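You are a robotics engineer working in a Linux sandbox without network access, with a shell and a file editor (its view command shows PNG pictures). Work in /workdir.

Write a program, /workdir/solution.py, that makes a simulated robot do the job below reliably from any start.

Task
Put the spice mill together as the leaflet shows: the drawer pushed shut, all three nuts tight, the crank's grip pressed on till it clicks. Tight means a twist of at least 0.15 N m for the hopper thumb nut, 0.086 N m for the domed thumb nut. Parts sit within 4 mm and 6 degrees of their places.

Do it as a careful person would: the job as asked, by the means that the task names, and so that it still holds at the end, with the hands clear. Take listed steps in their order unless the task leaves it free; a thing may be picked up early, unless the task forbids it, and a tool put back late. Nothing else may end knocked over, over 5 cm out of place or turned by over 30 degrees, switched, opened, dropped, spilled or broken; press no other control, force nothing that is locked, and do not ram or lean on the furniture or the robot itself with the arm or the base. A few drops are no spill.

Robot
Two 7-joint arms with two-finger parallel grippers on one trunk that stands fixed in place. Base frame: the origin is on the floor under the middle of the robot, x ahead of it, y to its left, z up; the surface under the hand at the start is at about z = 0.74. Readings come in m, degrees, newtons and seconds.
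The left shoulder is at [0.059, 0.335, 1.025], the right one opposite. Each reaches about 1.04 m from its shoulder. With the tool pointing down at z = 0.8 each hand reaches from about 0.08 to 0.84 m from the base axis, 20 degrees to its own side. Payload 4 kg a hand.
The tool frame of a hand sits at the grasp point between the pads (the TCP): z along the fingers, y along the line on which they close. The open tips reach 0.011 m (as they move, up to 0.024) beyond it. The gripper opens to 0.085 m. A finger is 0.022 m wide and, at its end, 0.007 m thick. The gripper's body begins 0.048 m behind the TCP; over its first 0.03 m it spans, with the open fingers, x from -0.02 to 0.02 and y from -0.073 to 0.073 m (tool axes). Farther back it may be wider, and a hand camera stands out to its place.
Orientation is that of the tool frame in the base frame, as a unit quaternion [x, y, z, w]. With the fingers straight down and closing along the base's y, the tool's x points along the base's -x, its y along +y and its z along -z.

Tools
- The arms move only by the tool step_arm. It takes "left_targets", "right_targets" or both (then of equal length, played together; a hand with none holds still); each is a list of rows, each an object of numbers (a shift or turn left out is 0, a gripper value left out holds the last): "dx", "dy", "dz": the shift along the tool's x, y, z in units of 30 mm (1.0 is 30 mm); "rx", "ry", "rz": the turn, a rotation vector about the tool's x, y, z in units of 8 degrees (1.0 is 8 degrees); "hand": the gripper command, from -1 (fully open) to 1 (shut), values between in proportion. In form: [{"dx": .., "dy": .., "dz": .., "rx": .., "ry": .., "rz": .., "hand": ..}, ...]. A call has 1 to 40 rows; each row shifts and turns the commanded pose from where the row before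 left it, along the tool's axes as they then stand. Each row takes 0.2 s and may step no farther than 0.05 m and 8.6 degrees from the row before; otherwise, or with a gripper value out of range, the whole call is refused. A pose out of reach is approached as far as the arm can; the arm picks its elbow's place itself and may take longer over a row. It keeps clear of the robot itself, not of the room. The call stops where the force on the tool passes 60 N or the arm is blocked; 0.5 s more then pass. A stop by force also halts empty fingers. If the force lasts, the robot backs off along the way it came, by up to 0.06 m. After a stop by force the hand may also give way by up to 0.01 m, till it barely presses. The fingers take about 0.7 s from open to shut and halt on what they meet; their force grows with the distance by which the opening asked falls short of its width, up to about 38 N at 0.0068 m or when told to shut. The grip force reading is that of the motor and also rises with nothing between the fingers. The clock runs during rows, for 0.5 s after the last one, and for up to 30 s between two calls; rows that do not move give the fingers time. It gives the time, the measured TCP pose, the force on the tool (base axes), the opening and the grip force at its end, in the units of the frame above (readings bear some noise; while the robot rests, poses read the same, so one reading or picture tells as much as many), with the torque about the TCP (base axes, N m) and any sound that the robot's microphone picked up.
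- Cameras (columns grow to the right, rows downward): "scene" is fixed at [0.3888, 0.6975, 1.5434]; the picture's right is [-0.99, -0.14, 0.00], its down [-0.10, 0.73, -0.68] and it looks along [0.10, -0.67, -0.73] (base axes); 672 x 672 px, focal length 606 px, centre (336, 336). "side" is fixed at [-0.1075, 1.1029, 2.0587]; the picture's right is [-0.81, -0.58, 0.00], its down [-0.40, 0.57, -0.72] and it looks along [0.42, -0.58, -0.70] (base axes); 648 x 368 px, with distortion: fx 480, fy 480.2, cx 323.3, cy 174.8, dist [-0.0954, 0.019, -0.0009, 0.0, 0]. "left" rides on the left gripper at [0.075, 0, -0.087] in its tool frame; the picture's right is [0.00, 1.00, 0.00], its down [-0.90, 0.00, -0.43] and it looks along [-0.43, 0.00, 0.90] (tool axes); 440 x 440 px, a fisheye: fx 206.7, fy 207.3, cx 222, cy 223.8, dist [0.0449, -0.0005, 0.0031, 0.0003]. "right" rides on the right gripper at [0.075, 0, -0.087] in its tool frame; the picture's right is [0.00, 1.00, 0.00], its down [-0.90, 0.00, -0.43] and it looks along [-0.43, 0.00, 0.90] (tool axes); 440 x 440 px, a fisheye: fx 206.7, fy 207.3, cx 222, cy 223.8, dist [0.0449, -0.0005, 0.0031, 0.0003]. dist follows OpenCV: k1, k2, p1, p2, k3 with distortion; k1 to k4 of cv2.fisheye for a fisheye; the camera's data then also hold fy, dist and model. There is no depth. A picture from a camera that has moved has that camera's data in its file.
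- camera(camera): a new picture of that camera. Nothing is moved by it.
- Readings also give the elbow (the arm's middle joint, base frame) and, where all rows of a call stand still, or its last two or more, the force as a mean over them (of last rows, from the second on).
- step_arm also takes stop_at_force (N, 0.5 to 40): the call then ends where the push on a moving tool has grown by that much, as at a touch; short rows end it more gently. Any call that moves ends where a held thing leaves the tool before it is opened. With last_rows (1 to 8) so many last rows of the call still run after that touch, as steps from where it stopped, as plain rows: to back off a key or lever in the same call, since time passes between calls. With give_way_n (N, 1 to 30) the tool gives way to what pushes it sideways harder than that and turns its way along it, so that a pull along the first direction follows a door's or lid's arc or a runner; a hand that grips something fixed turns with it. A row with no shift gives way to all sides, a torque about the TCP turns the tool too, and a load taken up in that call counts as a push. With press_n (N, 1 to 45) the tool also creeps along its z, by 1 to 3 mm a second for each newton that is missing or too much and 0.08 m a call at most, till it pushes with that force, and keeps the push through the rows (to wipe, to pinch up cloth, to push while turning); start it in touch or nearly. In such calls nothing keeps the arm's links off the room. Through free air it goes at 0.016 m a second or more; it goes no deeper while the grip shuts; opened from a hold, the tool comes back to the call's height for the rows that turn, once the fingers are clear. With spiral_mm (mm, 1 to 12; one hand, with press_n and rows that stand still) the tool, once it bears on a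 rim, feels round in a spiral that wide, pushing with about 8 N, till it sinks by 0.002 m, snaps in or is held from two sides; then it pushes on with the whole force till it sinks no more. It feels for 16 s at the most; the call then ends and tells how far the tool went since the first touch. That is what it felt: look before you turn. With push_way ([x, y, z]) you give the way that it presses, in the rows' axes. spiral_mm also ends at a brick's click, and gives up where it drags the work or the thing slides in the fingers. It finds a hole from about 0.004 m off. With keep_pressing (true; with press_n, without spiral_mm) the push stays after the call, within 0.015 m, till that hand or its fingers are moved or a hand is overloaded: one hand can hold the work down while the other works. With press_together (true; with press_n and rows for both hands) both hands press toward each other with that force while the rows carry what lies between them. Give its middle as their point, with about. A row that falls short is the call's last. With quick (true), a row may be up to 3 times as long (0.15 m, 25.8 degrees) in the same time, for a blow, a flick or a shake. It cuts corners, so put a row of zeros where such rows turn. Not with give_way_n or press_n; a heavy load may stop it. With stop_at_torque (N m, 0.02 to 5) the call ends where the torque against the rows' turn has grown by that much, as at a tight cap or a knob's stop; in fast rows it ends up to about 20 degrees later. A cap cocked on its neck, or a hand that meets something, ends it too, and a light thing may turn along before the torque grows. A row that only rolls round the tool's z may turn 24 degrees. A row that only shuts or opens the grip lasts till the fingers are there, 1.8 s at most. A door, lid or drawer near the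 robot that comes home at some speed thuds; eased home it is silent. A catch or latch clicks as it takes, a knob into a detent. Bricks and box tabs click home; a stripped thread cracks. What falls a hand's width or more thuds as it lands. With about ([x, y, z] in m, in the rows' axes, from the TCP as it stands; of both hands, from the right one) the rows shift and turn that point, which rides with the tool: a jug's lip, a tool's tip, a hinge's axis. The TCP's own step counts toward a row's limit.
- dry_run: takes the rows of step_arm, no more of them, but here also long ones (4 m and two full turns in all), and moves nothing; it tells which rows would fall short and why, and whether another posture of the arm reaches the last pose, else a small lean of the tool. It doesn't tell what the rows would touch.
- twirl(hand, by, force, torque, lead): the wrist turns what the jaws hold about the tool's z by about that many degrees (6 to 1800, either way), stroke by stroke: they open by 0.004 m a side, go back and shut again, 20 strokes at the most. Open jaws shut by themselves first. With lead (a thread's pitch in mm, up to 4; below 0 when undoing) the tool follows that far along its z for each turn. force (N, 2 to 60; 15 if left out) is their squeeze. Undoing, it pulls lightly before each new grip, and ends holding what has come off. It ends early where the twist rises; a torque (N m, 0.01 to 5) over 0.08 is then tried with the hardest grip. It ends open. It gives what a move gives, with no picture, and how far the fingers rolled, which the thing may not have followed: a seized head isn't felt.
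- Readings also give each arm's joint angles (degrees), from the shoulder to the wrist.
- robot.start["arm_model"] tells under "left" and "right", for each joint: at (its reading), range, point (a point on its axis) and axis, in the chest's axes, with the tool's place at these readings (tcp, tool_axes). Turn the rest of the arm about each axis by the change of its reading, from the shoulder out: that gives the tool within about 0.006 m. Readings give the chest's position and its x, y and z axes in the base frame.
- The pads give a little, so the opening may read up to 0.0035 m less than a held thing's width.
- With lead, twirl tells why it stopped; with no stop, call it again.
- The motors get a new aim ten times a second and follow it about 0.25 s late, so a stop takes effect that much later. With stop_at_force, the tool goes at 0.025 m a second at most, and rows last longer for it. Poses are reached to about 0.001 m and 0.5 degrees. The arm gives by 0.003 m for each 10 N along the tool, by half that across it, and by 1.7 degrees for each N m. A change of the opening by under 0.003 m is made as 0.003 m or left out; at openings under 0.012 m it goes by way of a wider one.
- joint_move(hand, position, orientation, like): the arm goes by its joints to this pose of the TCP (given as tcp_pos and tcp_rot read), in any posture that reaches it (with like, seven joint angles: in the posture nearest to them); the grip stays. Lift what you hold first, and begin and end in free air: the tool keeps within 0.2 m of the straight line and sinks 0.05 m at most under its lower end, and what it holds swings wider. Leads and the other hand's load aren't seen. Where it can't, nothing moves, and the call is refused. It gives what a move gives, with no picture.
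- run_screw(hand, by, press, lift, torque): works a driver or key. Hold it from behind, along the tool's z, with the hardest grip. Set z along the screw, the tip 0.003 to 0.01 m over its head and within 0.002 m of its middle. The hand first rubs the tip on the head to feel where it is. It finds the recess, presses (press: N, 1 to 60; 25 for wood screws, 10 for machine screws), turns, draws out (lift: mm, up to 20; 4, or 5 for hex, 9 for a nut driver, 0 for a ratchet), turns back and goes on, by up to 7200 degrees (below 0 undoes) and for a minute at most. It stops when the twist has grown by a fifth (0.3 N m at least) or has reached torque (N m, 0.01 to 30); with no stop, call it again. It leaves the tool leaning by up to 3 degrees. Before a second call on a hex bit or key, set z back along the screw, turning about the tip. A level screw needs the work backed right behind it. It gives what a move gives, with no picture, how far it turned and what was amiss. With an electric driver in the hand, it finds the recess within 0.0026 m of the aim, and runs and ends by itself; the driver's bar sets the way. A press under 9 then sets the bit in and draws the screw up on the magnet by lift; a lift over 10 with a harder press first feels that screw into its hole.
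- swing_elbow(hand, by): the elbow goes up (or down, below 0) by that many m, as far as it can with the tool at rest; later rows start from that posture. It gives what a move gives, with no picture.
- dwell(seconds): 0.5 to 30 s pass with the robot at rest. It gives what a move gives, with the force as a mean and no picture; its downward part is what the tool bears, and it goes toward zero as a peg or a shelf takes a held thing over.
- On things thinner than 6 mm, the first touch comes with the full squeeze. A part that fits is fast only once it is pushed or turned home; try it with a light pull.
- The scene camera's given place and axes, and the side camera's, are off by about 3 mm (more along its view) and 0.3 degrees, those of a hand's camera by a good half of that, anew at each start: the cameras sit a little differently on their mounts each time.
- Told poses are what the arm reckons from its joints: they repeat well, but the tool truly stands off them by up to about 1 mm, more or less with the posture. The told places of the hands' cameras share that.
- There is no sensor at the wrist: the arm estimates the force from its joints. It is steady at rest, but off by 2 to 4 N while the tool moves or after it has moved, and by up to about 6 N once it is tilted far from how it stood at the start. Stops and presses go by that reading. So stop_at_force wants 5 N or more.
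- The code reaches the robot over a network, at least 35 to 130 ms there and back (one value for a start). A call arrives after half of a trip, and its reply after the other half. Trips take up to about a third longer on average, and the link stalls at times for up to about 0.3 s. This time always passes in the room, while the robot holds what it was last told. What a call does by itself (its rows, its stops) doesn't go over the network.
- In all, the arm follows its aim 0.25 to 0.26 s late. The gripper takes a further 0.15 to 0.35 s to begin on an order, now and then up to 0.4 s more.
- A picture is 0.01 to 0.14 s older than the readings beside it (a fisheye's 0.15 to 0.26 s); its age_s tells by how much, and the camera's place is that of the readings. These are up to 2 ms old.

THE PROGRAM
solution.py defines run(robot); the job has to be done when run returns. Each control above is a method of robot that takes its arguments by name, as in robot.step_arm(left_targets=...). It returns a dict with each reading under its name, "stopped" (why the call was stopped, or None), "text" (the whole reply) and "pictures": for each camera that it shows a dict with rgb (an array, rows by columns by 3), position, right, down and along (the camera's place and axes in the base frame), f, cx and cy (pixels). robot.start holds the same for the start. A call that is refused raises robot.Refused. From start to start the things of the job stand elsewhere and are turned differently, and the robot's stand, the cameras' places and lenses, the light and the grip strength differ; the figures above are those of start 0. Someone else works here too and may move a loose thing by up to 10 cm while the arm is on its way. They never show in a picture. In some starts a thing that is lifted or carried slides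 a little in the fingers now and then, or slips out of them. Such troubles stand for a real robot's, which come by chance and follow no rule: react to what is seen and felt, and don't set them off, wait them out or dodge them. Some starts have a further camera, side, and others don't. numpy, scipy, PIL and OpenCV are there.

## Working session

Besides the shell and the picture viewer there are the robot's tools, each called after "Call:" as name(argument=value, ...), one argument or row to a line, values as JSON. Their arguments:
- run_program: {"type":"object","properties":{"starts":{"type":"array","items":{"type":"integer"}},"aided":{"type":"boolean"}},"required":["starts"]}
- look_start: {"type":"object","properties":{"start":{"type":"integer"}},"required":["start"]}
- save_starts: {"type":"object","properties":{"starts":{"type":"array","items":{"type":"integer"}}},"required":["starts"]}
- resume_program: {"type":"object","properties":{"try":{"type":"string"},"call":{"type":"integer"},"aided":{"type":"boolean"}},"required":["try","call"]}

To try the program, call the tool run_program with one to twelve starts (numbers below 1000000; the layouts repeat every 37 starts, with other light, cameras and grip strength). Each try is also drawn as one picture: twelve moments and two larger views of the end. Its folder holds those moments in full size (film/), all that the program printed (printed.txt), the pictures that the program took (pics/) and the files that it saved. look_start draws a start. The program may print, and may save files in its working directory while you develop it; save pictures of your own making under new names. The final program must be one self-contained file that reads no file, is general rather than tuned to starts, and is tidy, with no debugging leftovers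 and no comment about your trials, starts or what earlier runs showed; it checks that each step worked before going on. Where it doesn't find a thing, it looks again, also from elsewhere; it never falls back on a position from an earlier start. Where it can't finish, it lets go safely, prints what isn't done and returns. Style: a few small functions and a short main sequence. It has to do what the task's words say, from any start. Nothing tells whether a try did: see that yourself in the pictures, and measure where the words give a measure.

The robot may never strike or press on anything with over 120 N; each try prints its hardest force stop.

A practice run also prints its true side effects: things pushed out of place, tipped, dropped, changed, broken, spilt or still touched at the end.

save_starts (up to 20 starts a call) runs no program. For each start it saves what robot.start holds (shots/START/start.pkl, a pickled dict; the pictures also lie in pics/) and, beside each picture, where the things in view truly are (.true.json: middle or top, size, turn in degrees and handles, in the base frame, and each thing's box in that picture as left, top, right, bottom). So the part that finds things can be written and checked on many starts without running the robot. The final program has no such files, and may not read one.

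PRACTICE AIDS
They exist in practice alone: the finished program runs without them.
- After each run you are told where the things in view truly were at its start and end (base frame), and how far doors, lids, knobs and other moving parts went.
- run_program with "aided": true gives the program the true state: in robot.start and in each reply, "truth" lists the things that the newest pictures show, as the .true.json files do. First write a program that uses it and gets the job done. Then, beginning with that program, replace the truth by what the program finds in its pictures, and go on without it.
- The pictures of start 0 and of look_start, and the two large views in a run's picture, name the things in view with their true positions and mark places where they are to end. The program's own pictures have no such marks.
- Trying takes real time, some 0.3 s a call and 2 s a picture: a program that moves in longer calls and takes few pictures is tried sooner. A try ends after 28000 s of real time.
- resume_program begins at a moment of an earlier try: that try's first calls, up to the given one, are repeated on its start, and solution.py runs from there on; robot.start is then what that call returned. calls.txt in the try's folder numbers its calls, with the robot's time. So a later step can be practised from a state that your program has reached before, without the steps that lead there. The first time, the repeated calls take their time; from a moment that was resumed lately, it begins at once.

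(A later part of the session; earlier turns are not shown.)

View /workdir/start0/pics/000_scene.png

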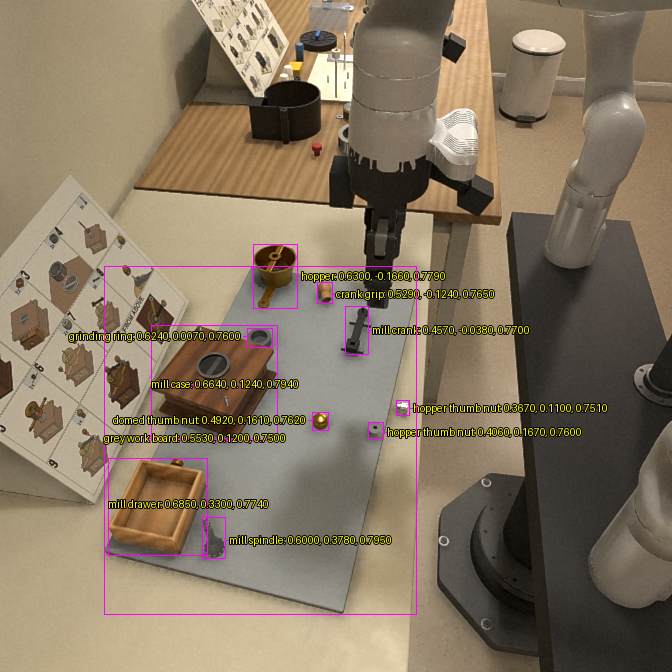

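```bash
cd /workdir; for e in e7 e8 e9 e10 e11 e12 e13; do echo "#### $e"; cat exp/$e.py; done
```

```text
#### e7
def tr(name, near):
    ROBOT.camera(camera='right'); m = [x for x in truth_list() if x['name'] == NAMES[name]]
    x = min(m, key=lambda x: np.linalg.norm(np.array(x['centre']) * 1000 - near[:3, 3])); return x['centre'], x['yaw']
def run(robot):
    global ARMS
    bench, arms = begin(robot); L, R = ARMS = arms; T = bench.things; case = bench.case; d = T['drawer']
    try:
        t = T['second nut']; a = R; a.aim = a.pose; ROBOT.n = 168; a.held = None
        seat = shift(-STUD, -STUD, DECK + 4) @ turn(Z, 45); t.seat = seat; t.pose = case.pose @ seat
        L.set_fingers(0)
        spot = case.pose @ shift(52, -52, DECK) @ turn(Z, 45)
        opts = [spot @ turn(X, 20) @ turn(Z, k) @ DOWN @ shift(z=-24) for k in (0, 90, 180, 270)]
        def strokes(n):
            rows = []
            for k in range(n):
                rows += [dict(rz=-2.5)] * 9 + [dict(hand=1 - 2 * 19.5 / 85)] + [dict(rz=2.5, dz=20 / 360 / 30)] * 9 + [dict(hand=1 - 2 * 30 / 85)]
            return rows
        a.line(a.aim @ turn(Z, -30)); t0 = ROBOT.t
        a.read(ROBOT.step_arm(right_targets=strokes(2))); say('strokes', ROBOT.t - t0, txt(a), a.joints, tr('second nut', t.pose))
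        a.aim = a.pose; a.line(a.aim @ turn(Z, -90)); a.set_fingers(0); y0 = heading(a.pose[:3, 0])
        for k in range(14):
            a.line(a.aim @ turn(Z, 4)); say('turn', round(wrap(y0 - heading(a.pose[:3, 0])), 1), txt(a), tr('second nut', t.pose), tr('case', case.pose) if k % 3 == 0 else '')
        a.set_fingers(32)
    except Exception: traceback.print_exc(file=sys.stdout)
#### e8
def run(robot):
    global ARMS
    bench, arms = begin(robot); L, R = ARMS = arms; T = bench.things; case = bench.case; d = T['drawer']
    try:
        t = T['second nut']; a = R; a.aim = a.pose; ROBOT.n = 168; a.held = None
        seat = shift(-STUD, -STUD, DECK + 4) @ turn(Z, 45); t.seat = seat; t.pose = case.pose @ seat
        for tq in (0.3, 0.45):
            a.read(ROBOT.twirl(hand=a.name, by=540, lead=1.0, force=15, torque=tq)); a.aim = a.pose; say('twirl', tq, txt(a), a.joints, tr('second nut', t.pose), tr('case', case.pose))
        a.rise(90); a.settle(a.aim, a.chain.solve(a.aim)); refine(bench, case, [a.look()], .01)
        c = T['crank']; seat, h = best_pair(a, c, [shift(z=DECK + CRANK_SEAT)])
        a.set_fingers(20)
        pinch = case.pose @ shift(z=DECK + 64 + 24.2) @ (h @ shift(*-h[:3, 3] @ h[:3, :3]))
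        a.go(shift(z=25) @ pinch); refine(bench, case, [a.look()], .01)
        pinch = case.pose @ shift(z=DECK + 64 + 24.2) @ (h @ shift(*-h[:3, 3] @ h[:3, :3]))
        a.line(pinch, 5, stop_at_force=6); a.settle(pinch); a.set_fingers(0); say('pinch', a.opening, tr('spindle', case.pose)); a.set_fingers(20); a.rise(40)
        pick(a, c, h); lower(a, seat, 24, 'crank'); release(a, seat); a.rise(50)
        v = a.look(); refine(bench, case, [v], .01); refine(bench, c, [v], 1); say(P(inv(case.pose) @ c.pose)); show_truth(bench)
        t = T['domed nut']; t.pose = shift(*t.pose[:3, 3])
        seat, h = best_pair(a, t, [shift(z=DECK + 74) @ turn(Z, k) for k in range(0, 360, 30)], -45)
        pick(a, t, h)
        at = lambda dz: case.pose @ shift(z=dz) @ seat @ inv(a.in_hand)
        a.go(at(18), 10)
        for k in range(2):
            v = a.look(); refit(a, v); refine(bench, case, [v], .01); a.settle(at(14))
        a.line(at(0), 2, stop_at_force=5); say('down', rel(a), force(a), a.stopped)
        a.follow([a.aim] * 4, press_n=4); say('press', rel(a), txt(a), a.joints)
        a.look(); ckpt(bench, arms, 'dome_on'); t.seat = seat
        a.read(ROBOT.twirl(hand=a.name, by=360, lead=1.0, force=15, torque=0.17)); a.aim = a.pose; say('twirl', rel(a), txt(a), a.opening, a.joints)
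        show_truth(bench)
    except Exception: traceback.print_exc(file=sys.stdout)
#### e9
def run(robot):
    global ARMS
    bench, arms = begin(robot); L, R = ARMS = arms; T = bench.things; case = bench.case; d = T['drawer']
    try:
        a = R; c = T['crank']; seat = shift(z=DECK + CRANK_SEAT)
        at = lambda dz, yaw=0: case.pose @ shift(z=dz) @ seat @ turn(Z, yaw) @ inv(a.in_hand)
        a.line(at(0), 3, stop_at_force=5); say('down', rel(a), force(a), a.stopped)
        for k in range(8):
            a.follow([a.aim @ turn(Z, 4 * (i + 1)) for i in range(4)], press_n=4); say('turn', rel(a), txt(a), tr('spindle', case.pose))
            if (inv(case.pose) @ a.pose @ a.in_hand)[2, 3] < 131: break
        a.settle(at(0.5, heading((inv(case.pose) @ a.pose @ a.in_hand)[:3, 0]))); a.line(at(0.5), 6); say(rel(a), tr('spindle', case.pose), tr('crank', case.pose))
        release(a, seat); a.rise(50)
        v = a.look(); refine(bench, case, [v], .01); refine(bench, c, [v], 1); say(P(inv(case.pose) @ c.pose)); show_truth(bench)
        t = T['domed nut']; t.pose = shift(*t.pose[:3, 3])
        seat, h = best_pair(a, t, [shift(z=DECK + 74) @ turn(Z, k) for k in range(0, 360, 30)], -45)
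        pick(a, t, h)
        at = lambda dz: case.pose @ shift(z=dz) @ seat @ inv(a.in_hand)
        a.go(at(18), 10)
        for k in range(2):
            v = a.look(); refit(a, v); refine(bench, case, [v], .01); a.settle(at(14))
        a.line(at(0), 2, stop_at_force=5); say('down', rel(a), force(a), a.stopped)
        a.follow([a.aim] * 4, press_n=4); say('press', rel(a), txt(a), a.joints)
        a.look(); t.seat = seat
        a.read(ROBOT.twirl(hand=a.name, by=180, lead=1.0, force=15, torque=0.17)); a.aim = a.pose; say('twirl', rel(a), txt(a), a.opening, a.joints)
        t.pose = a.pose @ a.in_hand; a.held = None; a.rise(50)
        v = a.look(); refine(bench, case, [v], .01); refine(bench, t, [v], 1); c.pose = case.pose @ c.seat
        c.pose = max((c.pose @ turn(Z, k) for k in range(0, 360, 4)), key=lambda p: support(c.shape, p, [v])[0]); refine(bench, c, [v], 1)
        show_truth(bench); ckpt(bench, arms, 'dome_on')
    except Exception: traceback.print_exc(file=sys.stdout)
#### e10
def zrel(a): return (inv(a.bench.case.pose) @ a.pose @ a.in_hand)[2, 3]
def run(robot):
    global ARMS
    bench, arms = begin(robot); L, R = ARMS = arms; T = bench.things; case = bench.case; d = T['drawer']
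    try:
        a = R; sp = T['spindle']
        c = T['crank']; seat, h = best_pair(a, c, [shift(z=DECK + CRANK_SEAT)])
        a.set_fingers(18)
        hr = h.copy(); hr[:3, 3] = 0
        pinch = lambda yaw: shift(*sp.pose[:3, 3] - case.pose[:3, 3]) @ case.pose @ shift(z=64 + 24.2) @ turn(Z, yaw) @ hr
        a.go(shift(z=25) @ pinch(0)); v = a.look(); refine(bench, case, [v], .01); refine(bench, sp, [v], .01, (3, 2, 2, 1.5))
        a.line(pinch(0), 5, stop_at_force=6)
        for yaw in (0, 45, 22):
            a.line(pinch(yaw)); a.set_fingers(0); a.follow([a.aim] * 3); say('pinch', yaw, a.opening, tr('spindle', case.pose))
            if a.opening < 7.9: break
            a.set_fingers(18)
        a.line(pinch(0)); a.set_fingers(18); say(tr('spindle', case.pose)); a.rise(25)
        sp.pose = shift(*sp.pose[:3, 3] - case.pose[:3, 3]) @ case.pose
        v = a.look(); refine(bench, case, [v], .01); refine(bench, sp, [v], .01, (3, 2, 2, 1.5)); sp.seat = inv(case.pose) @ sp.pose; say('spindle seat', sp.seat[:3, 3])
        seat = shift(*sp.seat[:2, 3], DECK + CRANK_SEAT)
        pick(a, c, h)
        at = lambda dz, dx=0, dy=0, yaw=0: case.pose @ shift(dx, dy, dz) @ seat @ turn(Z, yaw) @ inv(a.in_hand)
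        a.go(at(28), 10); v = a.look(); refit(a, v); refine(bench, case, [v], .01); a.settle(at(26))
        for dx, dy in [(0, 0), (0.8, 0), (0, -0.8), (-.6, .6), (0, 0)]:
            a.settle(at(14, dx, dy)); a.line(at(-1, dx, dy), 2, stop_at_force=5); say('down', dx, dy, rel(a))
            for k in range(4):
                if zrel(a) < 131: break
                base = a.aim
                a.follow([base @ shift(1.2 * np.cos(u) * min(1, u), 1.2 * np.sin(u) * min(1, u)) @ turn(Z, 3 * np.sin(u * 1.5)) for u in np.arange(1, 13) * np.pi / 3] + [base], press_n=3); say('   wobble', rel(a), force(a), tr('spindle', case.pose))
        release(a, seat); a.rise(50)
        v = a.look(); refine(bench, case, [v], .01); refine(bench, c, [v], 1); say(P(inv(case.pose) @ c.pose)); show_truth(bench); ckpt(bench, arms, 'crank')
        t = T['domed nut']; t.pose = shift(*t.pose[:3, 3])
        seat, h = best_pair(a, t, [seat @ shift(z=12) @ turn(Z, k) for k in range(0, 360, 30)], -45)
        pick(a, t, h)
        a.go(at(18), 10)
        for k in range(2):
            v = a.look(); refit(a, v); refine(bench, case, [v], .01); a.settle(at(14))
        a.line(at(0), 2, stop_at_force=5); say('down', rel(a), force(a), a.stopped)
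        a.follow([a.aim] * 4, press_n=4); say('press', rel(a), txt(a), a.joints)
        a.follow([a.aim @ turn(Z, 10 * (i + 1)) for i in range(6)], press_n=4); say('turn', rel(a), txt(a), a.joints)
        release(a, inv(case.pose) @ a.pose @ a.in_hand); a.rise(50); v = a.look(); show_truth(bench)
        c.pose = max((c.pose @ turn(Z, k) for k in range(0, 360, 4)), key=lambda p: support(c.shape, p, [v])[0]); refine(bench, c, [v], 1); c.seat = inv(case.pose) @ c.pose
        ckpt(bench, arms, 'dome_on')
    except Exception: traceback.print_exc(file=sys.stdout)
#### e11
def run(robot):
    global ARMS
    bench, arms = begin(robot); L, R = ARMS = arms; T = bench.things; case = bench.case; d = T['drawer']
    try:
        c, t = T['crank'], T['domed nut']
        cage = lambda lean, k: c.pose @ shift(CRANK_PIN, 0, 0) @ turn(Y, lean) @ turn(Z, k) @ DOWN @ shift(z=8 - tip_reach(22))
        goal = min([cage(lean, k) for lean in (60,) for k in (0, 180) if R.chain.solve(cage(lean, k)) is not None], key=lambda p: p[2, 0])
        R.set_fingers(40); R.go(goal @ shift(z=-35)); v = R.look(); R.line(goal, 6, stop_at_force=6); R.set_fingers(22); R.look()
        L.set_fingers(38)
        tops = [case.pose @ shift(*t.seat[:3, 3]) @ turn(Z, k) @ shift(z=3 + tip_reach(24)) @ DOWN for k in range(0, 360, 15)]
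        top = min(tops, key=lambda p: abs(wrap(heading(p[:3, 0]) - 45 - heading(c.pose[:3, 0]))))
        say(L.chain.solve(top))
        L.go(shift(z=30) @ top); v = L.look(); refine(bench, case, [v], .01); refine(bench, t, [v], .3)
        top[:2, 3] = t.pose[:2, 3]
        L.line(top, 5, stop_at_force=6); L.settle(top); ckpt(bench, arms, 'both')
        for by, tq in [(1800, 0.15), (720, 0.15), (180, 0.45)]:
            L.read(ROBOT.twirl(hand='left', by=by, lead=1.0, force=15, torque=tq)); L.aim = L.pose; say('twirl', P(L.pose), txt(L), L.opening, L.joints)
            show_truth(bench, 'left')
        L.rise(50); R.set_fingers(40); R.line(R.aim @ shift(z=-35)); show_truth(bench); park(L)
        g = T['grip']; a = R; a.set_fingers(60)
        a.go(shift(470, -131, 830) @ turn(Z, -130) @ DOWN); v = a.look()
        cands = [bench.resting(g, shift(470, -131, 0) @ turn(Z, k) @ turn(Y, 78) @ shift(*-g.middle)) for k in range(0, 360, 20)]
        cands = [fit(g.shape, p, [v], [4, 4, .3, .01, .01, 10]) for p in cands]
        g.pose = max(cands, key=lambda p: support(g.shape, p, [v])[0]); say(P(g.pose), support(g.shape, g.pose, [v]))
        ckpt(bench, arms, 'dome')
    except Exception: traceback.print_exc(file=sys.stdout)
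#### e12
def run(robot):
    global ARMS
    bench, arms = begin(robot); L, R = ARMS = arms; T = bench.things; case = bench.case; d = T['drawer']
    try:
        g = T['grip']; a = R; c, t = T['crank'], T['domed nut']
        best = None
        for lean in (30, 40, 50):
            for k in (0, 180):
                h = side_hold(g, lean, k, 6)
                for hd in range(0, 360, 30):
                    dest = shift(420, -170 + 0 * hd, 752) @ shift(60, -60) @ turn(Z, hd)
                    js = [a.chain.solve(p @ h) for p in (g.pose, dest)]
                    if any(j is None for j in js): continue
                    cl = [bench.clearance(p @ h, w, without=(g,)) for p in (g.pose, dest) for w in (g.width, g.width + 14)]
                    s = min(cl) - 0.01 * sum(abs(j[6]) + abs(j[4]) for j in js)
                    if best is None or s > best[0]: best = s, lean, k, hd, h, dest, cl, js
        say(best[:4], best[6:]); h, dest = best[4:6]
        a.set_fingers(g.width + 14); a.go(shift(z=35) @ g.pose @ h); v = a.look()
        g.pose = fit(g.shape, g.pose, [v], [4, 4, .3, .01, .01, 10]); say(P(g.pose), support(g.shape, g.pose, [v]))
        a.line(g.pose @ h, 5, stop_at_force=6); a.settle(g.pose @ h); a.set_fingers(0); say('gripped', a.opening)
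        a.held, a.in_hand = g, inv(h); a.rise(15, 5); refit(a, a.look(), (1, .3, 1, .3, 4, .3))
        a.go(shift(z=12) @ dest @ inv(a.in_hand), 10); refit(a, a.look(), (1, .3, 1, .3, 4, .3))
        a.line(shift(z=-1) @ dest @ inv(a.in_hand), 3, stop_at_force=5); say(P(a.pose @ a.in_hand), a.stopped); release(a); a.line(a.aim @ shift(z=-30)); say(tr('grip', dest))
        g.pose = shift(*g.pose[:2, 3], 752)
        cage = c.pose @ shift(CRANK_PIN, 0, 0) @ turn(Y, 60) @ DOWN @ shift(z=8 - tip_reach(22))
        goal = min([cage, cage @ turn(Z, 180)], key=lambda p: p[2, 0])
        R.set_fingers(40); R.go(goal @ shift(z=-35)); R.line(goal, 6, stop_at_force=6); R.set_fingers(22)
        L.set_fingers(38)
        top = shift(530, -19.5, 898.5 - 5 + 3 + tip_reach(24)) @ turn(Z, 150) @ DOWN; say(L.chain.solve(top))
        L.go(shift(z=30) @ top); L.line(top, 5, stop_at_force=6); L.settle(top)
        for by, tq in [(720, 0.15), (180, 0.45)]:
            L.read(ROBOT.twirl(hand='left', by=by, lead=1.0, force=15, torque=tq)); L.aim = L.pose; say('twirl', P(L.pose), txt(L), L.opening, L.joints)
            show_truth(bench, 'left')
        L.rise(50); R.set_fingers(40); R.line(R.aim @ shift(z=-35)); show_truth(bench); park(L)
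        seat, h = best_pair(a, g, [c.seat @ shift(CRANK_PIN, 0, 6) @ turn(Z, k) for k in range(0, 360, 30)])
        pick(a, g, h)
        at = lambda dz: c.pose @ inv(c.seat) @ seat @ shift(z=dz) @ inv(a.in_hand)
        a.go(at(24), 10)
        for k in range(2):
            v = a.look(); refit(a, v); refine(bench, c, [v], .5); a.settle(at(17))
        ckpt(bench, arms, 'grip_above')
        hz = lambda: (inv(c.pose) @ a.pose @ a.in_hand)[:3, 3]
        a.line(at(-1), 2, stop_at_force=5); say('down', hz(), force(a), a.stopped)
        for f in (6, 10, 15, 20, 25, 30):
            a.follow([a.aim] * 5, press_n=f); say('press', f, hz(), txt(a), tr('grip', c.pose), tr('crank', c.pose))
            if 'click' in a.reply['text']: say(a.reply['text'][-300:]); break
        release(a, seat); a.rise(50); a.look(); show_truth(bench)
    except Exception: traceback.print_exc(file=sys.stdout)
#### e13
def run(robot):
    global ARMS
    bench, arms = begin(robot); L, R = ARMS = arms; T = bench.things; case = bench.case; d = T['drawer']
    try:
        g = T['grip']; a = R; c = T['crank']
        hz = lambda: (inv(c.pose) @ a.pose @ a.in_hand)[:3, 3]
        def gap():
            ROBOT.camera(camera='right'); t = {x['name']: x for x in truth_list()}; k, q = t['mill crank'], t['crank grip']
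            return q['centre'][2], k['centre'][2], k['tilt'], round(q['centre'][2] * 1000 - 18 - (k['centre'][2] * 1000 - 4 - 43 * np.sin(np.radians(k['tilt']))), 1)
        for k in range(13):
            a.rise(-2, 1); say('down', hz(), txt(a), gap(), [l for l in a.reply['text'].split('\n') if not l.startswith(('left', 'right', 'chest', 'time', 'truth'))][:3])
        for k in range(7):
            a.rise(3, 1); say('up', hz(), txt(a), gap())
    except Exception: traceback.print_exc(file=sys.stdout)
```

```bash
cd /workdir; for e in e2 e3 e4 e5 e6; do echo "#### $e"; cat exp/$e.py; done; cat /tmp/o0 /tmp/o1
```

```text
#### e2
def lower(arm, seat, start, tag, below=2):
    bench, thing = arm.bench, arm.held; case = bench.case
    at = lambda dz: case.pose @ shift(z=dz) @ seat @ inv(arm.in_hand)
    arm.go(at(start + 8), 10); arm.settle(at(start + 4))
    v = arm.look(); refit(arm, v); refine(bench, case, [v], 1)
    arm.settle(at(start + 2))
    v = arm.look(); refit(arm, v); refine(bench, case, [v], 1)
    arm.settle(at(start + 2)); say('above', rel(arm), force(arm))
    ckpt(bench, ARMS, tag + '_above')
    arm.line(at(-below), 3, stop_at_force=5); say('down', rel(arm), force(arm), arm.stopped)
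    v = arm.look(); refit(arm, v); refine(bench, case, [v], 1); say('seen', rel(arm))
def both_choose(thing, goal):
    for a in ARMS[::1 if thing.pose[1, 3] > 0 else -1]:
        try: return a, choose(a, thing, goal)
        except TypeError: pass
def run(robot):
    global ARMS
    bench, arms = begin(robot); L, R = ARMS = arms; T = bench.things; case = bench.case; d = T['drawer']
    try:
        L.rise(100); L.settle(L.aim, L.chain.solve(L.aim))
        L.set_fingers(0)
        def pusher(y, side): return case.pose @ shift(0, y, 29) @ turn(X, 20) @ turn(Z, 90 * side) @ DOWN @ shift(11 * side, 0, -(24 - 6))
        y0 = (inv(case.pose) @ d.pose)[1, 3] - 70
        side = 1 if L.chain.solve(pusher(y0, 1)) is not None else -1
        say('side', side, L.chain.solve(pusher(y0, 1)), L.chain.solve(pusher(y0, -1)), L.clearance(pusher(y0 - 8, side)))
        L.go(pusher(y0 - 10, side), 10); L.look()
        L.line(pusher(-76 + 3, side), 4, stop_at_force=8); say('pushed', force(L), L.stopped, L.reply['text'][-300:])
        L.line(pusher(-105, side))
        v = L.look(); d.pose = case.pose @ shift(0, -6, FLOOR); refine(bench, case, [v], 1); refine(bench, d, [v], 1); say(P(inv(case.pose) @ d.pose))
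        d.seat = inv(case.pose) @ d.pose
        show_truth(bench)
        for name, seat, start in [('ring', shift(z=DECK), 6), ('spindle', shift(z=DECK), 16), ('hopper', shift(z=DECK) @ turn(Z, 45), 46)]:
            t = T[name]
            if name == 'hopper': park(L)
            if not t.period: t.pose = shift(*t.pose[:3, 3])
            a = R if name == 'hopper' else L
            opts = [(s, h) for s in ([seat @ turn(Z, k) for k in ((0, 180) if t.period else (0, 90, 180, 270))]) for h in holds(t)[::1 if t.period else 6]]
            def cost(o):
                js = [a.chain.solve(p @ o[1]) for p in (t.pose, case.pose @ o[0])]
                return 1e9 if any(j is None for j in js) else sum(abs(j[6]) for j in js) - 20 * min(10, bench.clearance(t.pose @ o[1], t.width + 14, without=(t,)), 0) 
            seat, h = min(opts, key=cost)
            pick(a, t, h); lower(a, seat, start, name); release(a, seat); a.rise(50)
            v = a.look(); refine(bench, case, [v], 1); refine(bench, t, [v], 1); say(P(inv(case.pose) @ t.pose))
            ckpt(bench, arms, name); show_truth(bench)
    except Exception: traceback.print_exc(file=sys.stdout)
#### e3
def lower(arm, seat, start, tag, below=2):
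    bench, thing = arm.bench, arm.held; case = bench.case
    at = lambda dz: case.pose @ shift(z=dz) @ seat @ inv(arm.in_hand)
    arm.go(at(start + 5), 10)
    v = arm.look(); refit(arm, v); refine(bench, case, [v], .01)
    arm.settle(at(start + 2))
    v = arm.look(); refit(arm, v); refine(bench, case, [v], .01)
    arm.settle(at(start + 2)); say('above', rel(arm), force(arm))
    ckpt(bench, ARMS, tag + '_above')
    arm.line(at(-below), 3, stop_at_force=5); say('down', rel(arm), force(arm), arm.stopped)
    v = arm.look(); refit(arm, v); refine(bench, case, [v], .01); say('seen', rel(arm))
def both_choose(thing, goal):
    for a in ARMS[::1 if thing.pose[1, 3] > 0 else -1]:
        try: return a, choose(a, thing, goal)
        except TypeError: pass
def run(robot):
    global ARMS
    bench, arms = begin(robot); L, R = ARMS = arms; T = bench.things; case = bench.case; d = T['drawer']
    try:
        bench.put(case, at_height(case.pose, 752)); L.aim = shift(z=-3) @ L.aim
        for name, seat, start in [('spindle', shift(z=DECK), 16), ('hopper', shift(z=DECK) @ turn(Z, 45), 46)]:
            t = T[name]
            if name == 'hopper': park(L)
            if not t.period: t.pose = shift(*t.pose[:3, 3])
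            a = R if name == 'hopper' else L
            opts = [(s, h) for s in ([seat @ turn(Z, k) for k in ((0, 180) if t.period else (0, 90, 180, 270))]) for h in holds(t)[::1 if t.period else 6]]
            def cost(o):
                js = [a.chain.solve(p @ o[1]) for p in (t.pose, case.pose @ o[0])]
                return 1e9 if any(j is None for j in js) else sum(abs(j[6]) for j in js) - 20 * min(10, bench.clearance(t.pose @ o[1], t.width + 14, without=(t,)), 0) 
            seat, h = min(opts, key=cost)
            pick(a, t, h); lower(a, seat, start, name); release(a, seat); a.rise(50)
            v = a.look(); refine(bench, case, [v], .01); refine(bench, t, [v], 1); say(P(inv(case.pose) @ t.pose))
            ckpt(bench, arms, name); show_truth(bench)
    except Exception: traceback.print_exc(file=sys.stdout)
#### e4
def txt(a): 
    t = a.reply['text']; return t[:t.find('time:')], {k: v for k, v in a.reply.items() if not any(w in k for w in ('left', 'right', 'chest', 'text', 'pictures', 'truth'))}, a.reply[a.name + '_wrist_torque'], force(a)
def run(robot):
    global ARMS
    bench, arms = begin(robot); L, R = ARMS = arms; T = bench.things; case = bench.case; d = T['drawer']
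    try:
        t = T['second nut']; t.tips = 9; a = R; t.pose = shift(*t.pose[:3, 3])
        opts = [(shift(-STUD, -STUD, DECK + 4) @ turn(Z, k), h) for k in (45, 225) for h in holds(t)[::2]]
        def cost(o):
            js = [a.chain.solve(p @ o[1]) for p in (t.pose, case.pose @ o[0])]
            return 1e9 if any(j is None for j in js) else abs(js[0][6]) + 3 * abs(js[1][6] + 60)
        seat, h = min(opts, key=cost)
        pick(a, t, h)
        at = lambda dz: case.pose @ shift(z=dz) @ seat @ inv(a.in_hand)
        a.go(at(20), 10)
        for k in range(2):
            v = a.look(); refit(a, v); refine(bench, case, [v], .01); a.settle(at(17))
        ckpt(bench, arms, 'nut_above')
        a.line(at(0), 2, stop_at_force=5); say('down', rel(a), force(a), a.stopped)
        v = a.look(); refit(a, v)
        for k in range(4):
            a.follow([a.aim @ turn(Z, 15 * (i + 1)) for i in range(3)], press_n=4); say('turn', rel(a), txt(a), a.joints)
        a.look()
        ckpt(bench, arms, 'nut_started')
        for k in range(2):
            a.read(ROBOT.twirl(hand=a.name, by=360, lead=1.0, force=15, torque=0.17)); a.aim = a.pose; say('twirl', rel(a), txt(a), a.opening, a.joints)
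            t.pose = a.pose @ a.in_hand; held, a.held = a.held, None
            v = a.look(); refine(bench, t, [v], 2); a.held = held
        t.seat = seat; show_truth(bench)
    except Exception: traceback.print_exc(file=sys.stdout)
#### e5
def run(robot):
    global ARMS
    bench, arms = begin(robot); L, R = ARMS = arms; T = bench.things; case = bench.case; d = T['drawer']
    try:
        t = T['second nut']; a = R
        seat = shift(-STUD, -STUD, DECK + 4) @ turn(Z, 45)
        at = lambda dz: case.pose @ shift(z=dz) @ seat @ inv(a.in_hand)
        for z in (12, 10, 8, 6, 4):
            a.line(at(z), 1, stop_at_force=5); say('down', z, rel(a), force(a), a.stopped)
        a.follow([a.aim] * 4, press_n=4); say('press', rel(a), txt(a), a.joints)
        a.look()
        t.seat = seat
        for k in range(5):
            a.read(ROBOT.twirl(hand=a.name, by=360, lead=1.0, force=15, torque=0.17)); a.aim = a.pose; say('twirl', rel(a), txt(a), a.opening, a.joints)
            t.pose = case.pose @ shift(z=(inv(case.pose) @ a.pose @ a.in_hand)[2, 3] - 70) @ seat; held, a.held = a.held, None
            v = a.look(); refine(bench, t, [v], 2); a.held = held
            show_truth(bench)
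            if a.stopped: break
    except Exception: traceback.print_exc(file=sys.stdout)
#### e6
def run(robot):
    global ARMS
    bench, arms = begin(robot); L, R = ARMS = arms; T = bench.things; case = bench.case; d = T['drawer']
    try:
        t = T['second nut']; a = R; a.aim = a.pose; ROBOT.n = 168
        seat = shift(-STUD, -STUD, DECK + 4) @ turn(Z, 45); t.seat = seat
        for k in range(2):
            a.read(ROBOT.twirl(hand=a.name, by=720, lead=1.0, force=15, torque=0.2)); a.aim = a.pose; say('twirl', rel(a), txt(a), a.opening, a.joints)
            say(a.reply['text'][:600] if k == 0 else '')
            t.pose = case.pose @ seat; held, a.held = a.held, None
            v = a.look(); refine(bench, t, [v], 2); a.held = held
            show_truth(bench)
        a.held = None
        ckpt(bench, arms, 'nut1')
    except Exception: traceback.print_exc(file=sys.stdout)
40 grip [ 0.1  1.  -1.8] 82 90
21 second nut missed [0.546, -0.124, 0.748] 0 at truth 0.70
24 crank [-0.8 -1.3 -6.2] 0 0
24 ring [-299.5  302.8    6.7] 90 18
24 ring missed [0.625, 0.192, 0.754] 18 at truth 0.63
24 spindle missed [0.671, 0.007, 0.767] 70 at truth 0.32
24 first nut [ 36.9 391.1  -9.3] 90 0
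24 first nut missed [0.288, 0.107, 0.76] 0 at truth 0.71
24 second nut [ 36.9 391.1  -9.3] 90 0
24 second nut missed [0.401, -0.061, 0.76] 0 at truth 0.56
```

```bash
cd /workdir; cat exp/e1.py; grep -h twirl runs/01[0-9]_start27/calllog.txt | cut -c1-420 | head -14; cat /tmp/o0 /tmp/o1 | tail -22
```

```text
def run(robot):
    bench, arms = begin(robot); L, R = arms; T = bench.things; case = bench.case
    seed_from_truth(bench)
    try:
        for a in arms[::-1]:
            V = []
            for dy in (0, 60):
                a.go(shift(case.pose[0, 3] - 20, case.pose[1, 3] + (dy + 120) * a.side, 930) @ turn(Z, -130 - dy) @ DOWN); V.append(a.look())
            a.calibrate(V); say('mount', a.mount[:3, 3] - CAMERA_MOUNT[:3, 3])
            refine(bench, case, V, 1)
            if a is R: park(a)
        ckpt(bench, arms, 'start')
        d = T['drawer']; home = shift(0, -6, FLOOR)
        h = choose(L, d, case.pose @ shift(0, -45, FLOOR))
        pick(L, d, h)
        L.go(case.pose @ shift(0, -135, FLOOR + 1) @ inv(L.in_hand), 8)
        v = L.look(); refit(L, v, (1, .3, .3, 2, 2, .5)); refine(bench, case, [v], 1)
        L.settle(case.pose @ shift(0, -125, FLOOR + 1.2) @ inv(L.in_hand))
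        v = L.look(); refit(L, v, (1, .3, .3, 2, 2, .5)); refine(bench, case, [v], 1)
        L.settle(case.pose @ shift(0, -125, FLOOR + 1.2) @ inv(L.in_hand)); say(rel(L))
        ckpt(bench, arms, 'drawer_front')
        for y in (-105, -80, -48):
            L.line(case.pose @ shift(0, y, FLOOR + 1.2) @ inv(L.in_hand), 4, stop_at_force=6); say(rel(L), force(L), L.stopped)
            v = L.look(); refit(L, v, (1, .3, .3, 2, 2, .5)); refine(bench, case, [v], 1)
        release(L); L.rise(60)
        v = L.look(); refine(bench, case, [v], 1); refine(bench, d, [v], 1); say(P(inv(case.pose) @ d.pose))
        ckpt(bench, arms, 'drawer_half')
        show_truth(bench)
    except Exception: traceback.print_exc(file=sys.stdout)
155 273.8 twirl {'hand': 'right', 'by': 360, 'lead': 1.0, 'force': 15, 'torque': 0.17} p=[461.4  36.9 856. ] w=0.0 F=[0.3, 0.7, 0.7] T=[-0.09, -0.03, -0.02] j=[ 63  47  38  81 -30  64 -19] the grip shut on nothing []
157 276.5 twirl {'hand': 'right', 'by': 360, 'lead': 1.0, 'force': 15, 'torque': 0.17} p=[461.4  36.9 856. ] w=0.0 F=[0.5, 0.9, 0.8] T=[-0.11, -0.02, -0.01] j=[ 63  47  38  81 -30  64 -19] the jaws are shut, and hold nothing []
155 267.1 twirl {'hand': 'right', 'by': 360, 'lead': 1.0, 'force': 15, 'torque': 0.17} p=[473.   34.3 859.1] w=32.4 F=[-0.7, 0.7, 0.5] T=[-0.07, -0.21, -0.05] j=[ 43  42   2  80  -1  58 -55]  []
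158 299.3 twirl {'hand': 'right', 'by': 360, 'lead': 1.0, 'force': 15, 'torque': 0.17} p=[472.2  34.8 858.6] w=32.4 F=[0.0, 0.5, 0.6] T=[-0.12, 0.05, -0.06] j=[ 44  42   3  81  -2  57 -54]  []
161 331.5 twirl {'hand': 'right', 'by': 360, 'lead': 1.0, 'force': 15, 'torque': 0.17} p=[472.6  34.5 858.2] w=32.4 F=[1.7, 0.5, 0.9] T=[0.01, 0.23, 0.07] j=[ 44  42   4  81  -2  57 -54]  []
164 364.0 twirl {'hand': 'right', 'by': 360, 'lead': 1.0, 'force': 15, 'torque': 0.17} p=[472.4  34.4 857.4] w=32.8 F=[-0.1, 0.2, 1.6] T=[-0.08, 0.0, 0.06] j=[ 44  42   4  82  -2  56 -54]  []
167 396.8 twirl {'hand': 'right', 'by': 360, 'lead': 1.0, 'force': 15, 'torque': 0.17} p=[472.7  34.4 856.5] w=32.4 F=[-0.5, -0.3, 0.0] T=[-0.01, -0.14, -0.13] j=[ 44  42   4  82  -3  56 -54]  []
169 438.9 twirl {'hand': 'right', 'by': 720, 'lead': 1.0, 'force': 15, 'torque': 0.2} p=[471.9  34.7 855.7] w=32.8 F=[-0.2, 0.7, 0.8] T=[-0.09, -0.02, -0.05] j=[ 40  42  -3  82   3  55 -29] the twist at the wrist rose to the torque asked for []
172 451.1 twirl {'hand': 'right', 'by': 720, 'lead': 1.0, 'force': 15, 'torque': 0.2} p=[472.   34.9 855.7] w=32.8 F=[0.4, 1.8, 0.7] T=[-0.18, 0.02, -0.1] j=[ 40  42  -3  82   3  55 -30] the twist at the wrist rose to the torque asked for []
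169 454.7 twirl {'hand': 'right', 'by': 540, 'lead': 1.0, 'force': 15, 'torque': 0.3} p=[471.2  35.4 855.4] w=32.8 F=[1.1, 0.7, 0.8] T=[-0.06, -0.02, -0.08] j=[ 42  42  -1  82   2  55 -36] the twist at the wrist rose to the torque asked for []
172 501.9 twirl {'hand': 'right', 'by': 540, 'lead': 1.0, 'force': 15, 'torque': 0.45} p=[472.3  36.4 856.1] w=33.5 F=[-0.1, 1.2, 0.7] T=[-0.26, -0.11, -0.09] j=[ 41  42  -1  82   2  55 -34]  []
236 599.2 twirl {'hand': 'right', 'by': 360, 'lead': 1.0, 'force': 15, 'torque': 0.17} p=[526.5 -17.2 931.2] w=35.6 F=[-1.2, 0.2, 0.1] T=[-0.1, -0.22, -0.01] j=[ 31  39  -5  71   3  69 -37]  []
255 605.2 twirl {'hand': 'right', 'by': 180, 'lead': 1.0, 'force': 15, 'torque': 0.17} p=[527.2 -18.  929.2] w=35.6 F=[0.5, 0.0, 0.4] T=[-0.11, 0.07, -0.02] j=[ 31  40  -5  71   3  69 -36]  []
40 grip [ 0.1  1.  -1.8] 82 90
46 grip [ 1.2  0.5 -0.6] 80 90
21 second nut missed [0.546, -0.124, 0.748] 0 at truth 0.70
24 crank [-0.8 -1.3 -6.2] 0 0
24 ring [-299.5  302.8    6.7] 90 18
24 ring missed [0.625, 0.192, 0.754] 18 at truth 0.63
24 spindle missed [0.671, 0.007, 0.767] 70 at truth 0.32
24 first nut [ 36.9 391.1  -9.3] 90 0
24 first nut missed [0.288, 0.107, 0.76] 0 at truth 0.71
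24 second nut [ 36.9 391.1  -9.3] 90 0
24 second nut missed [0.401, -0.061, 0.76] 0 at truth 0.56
```

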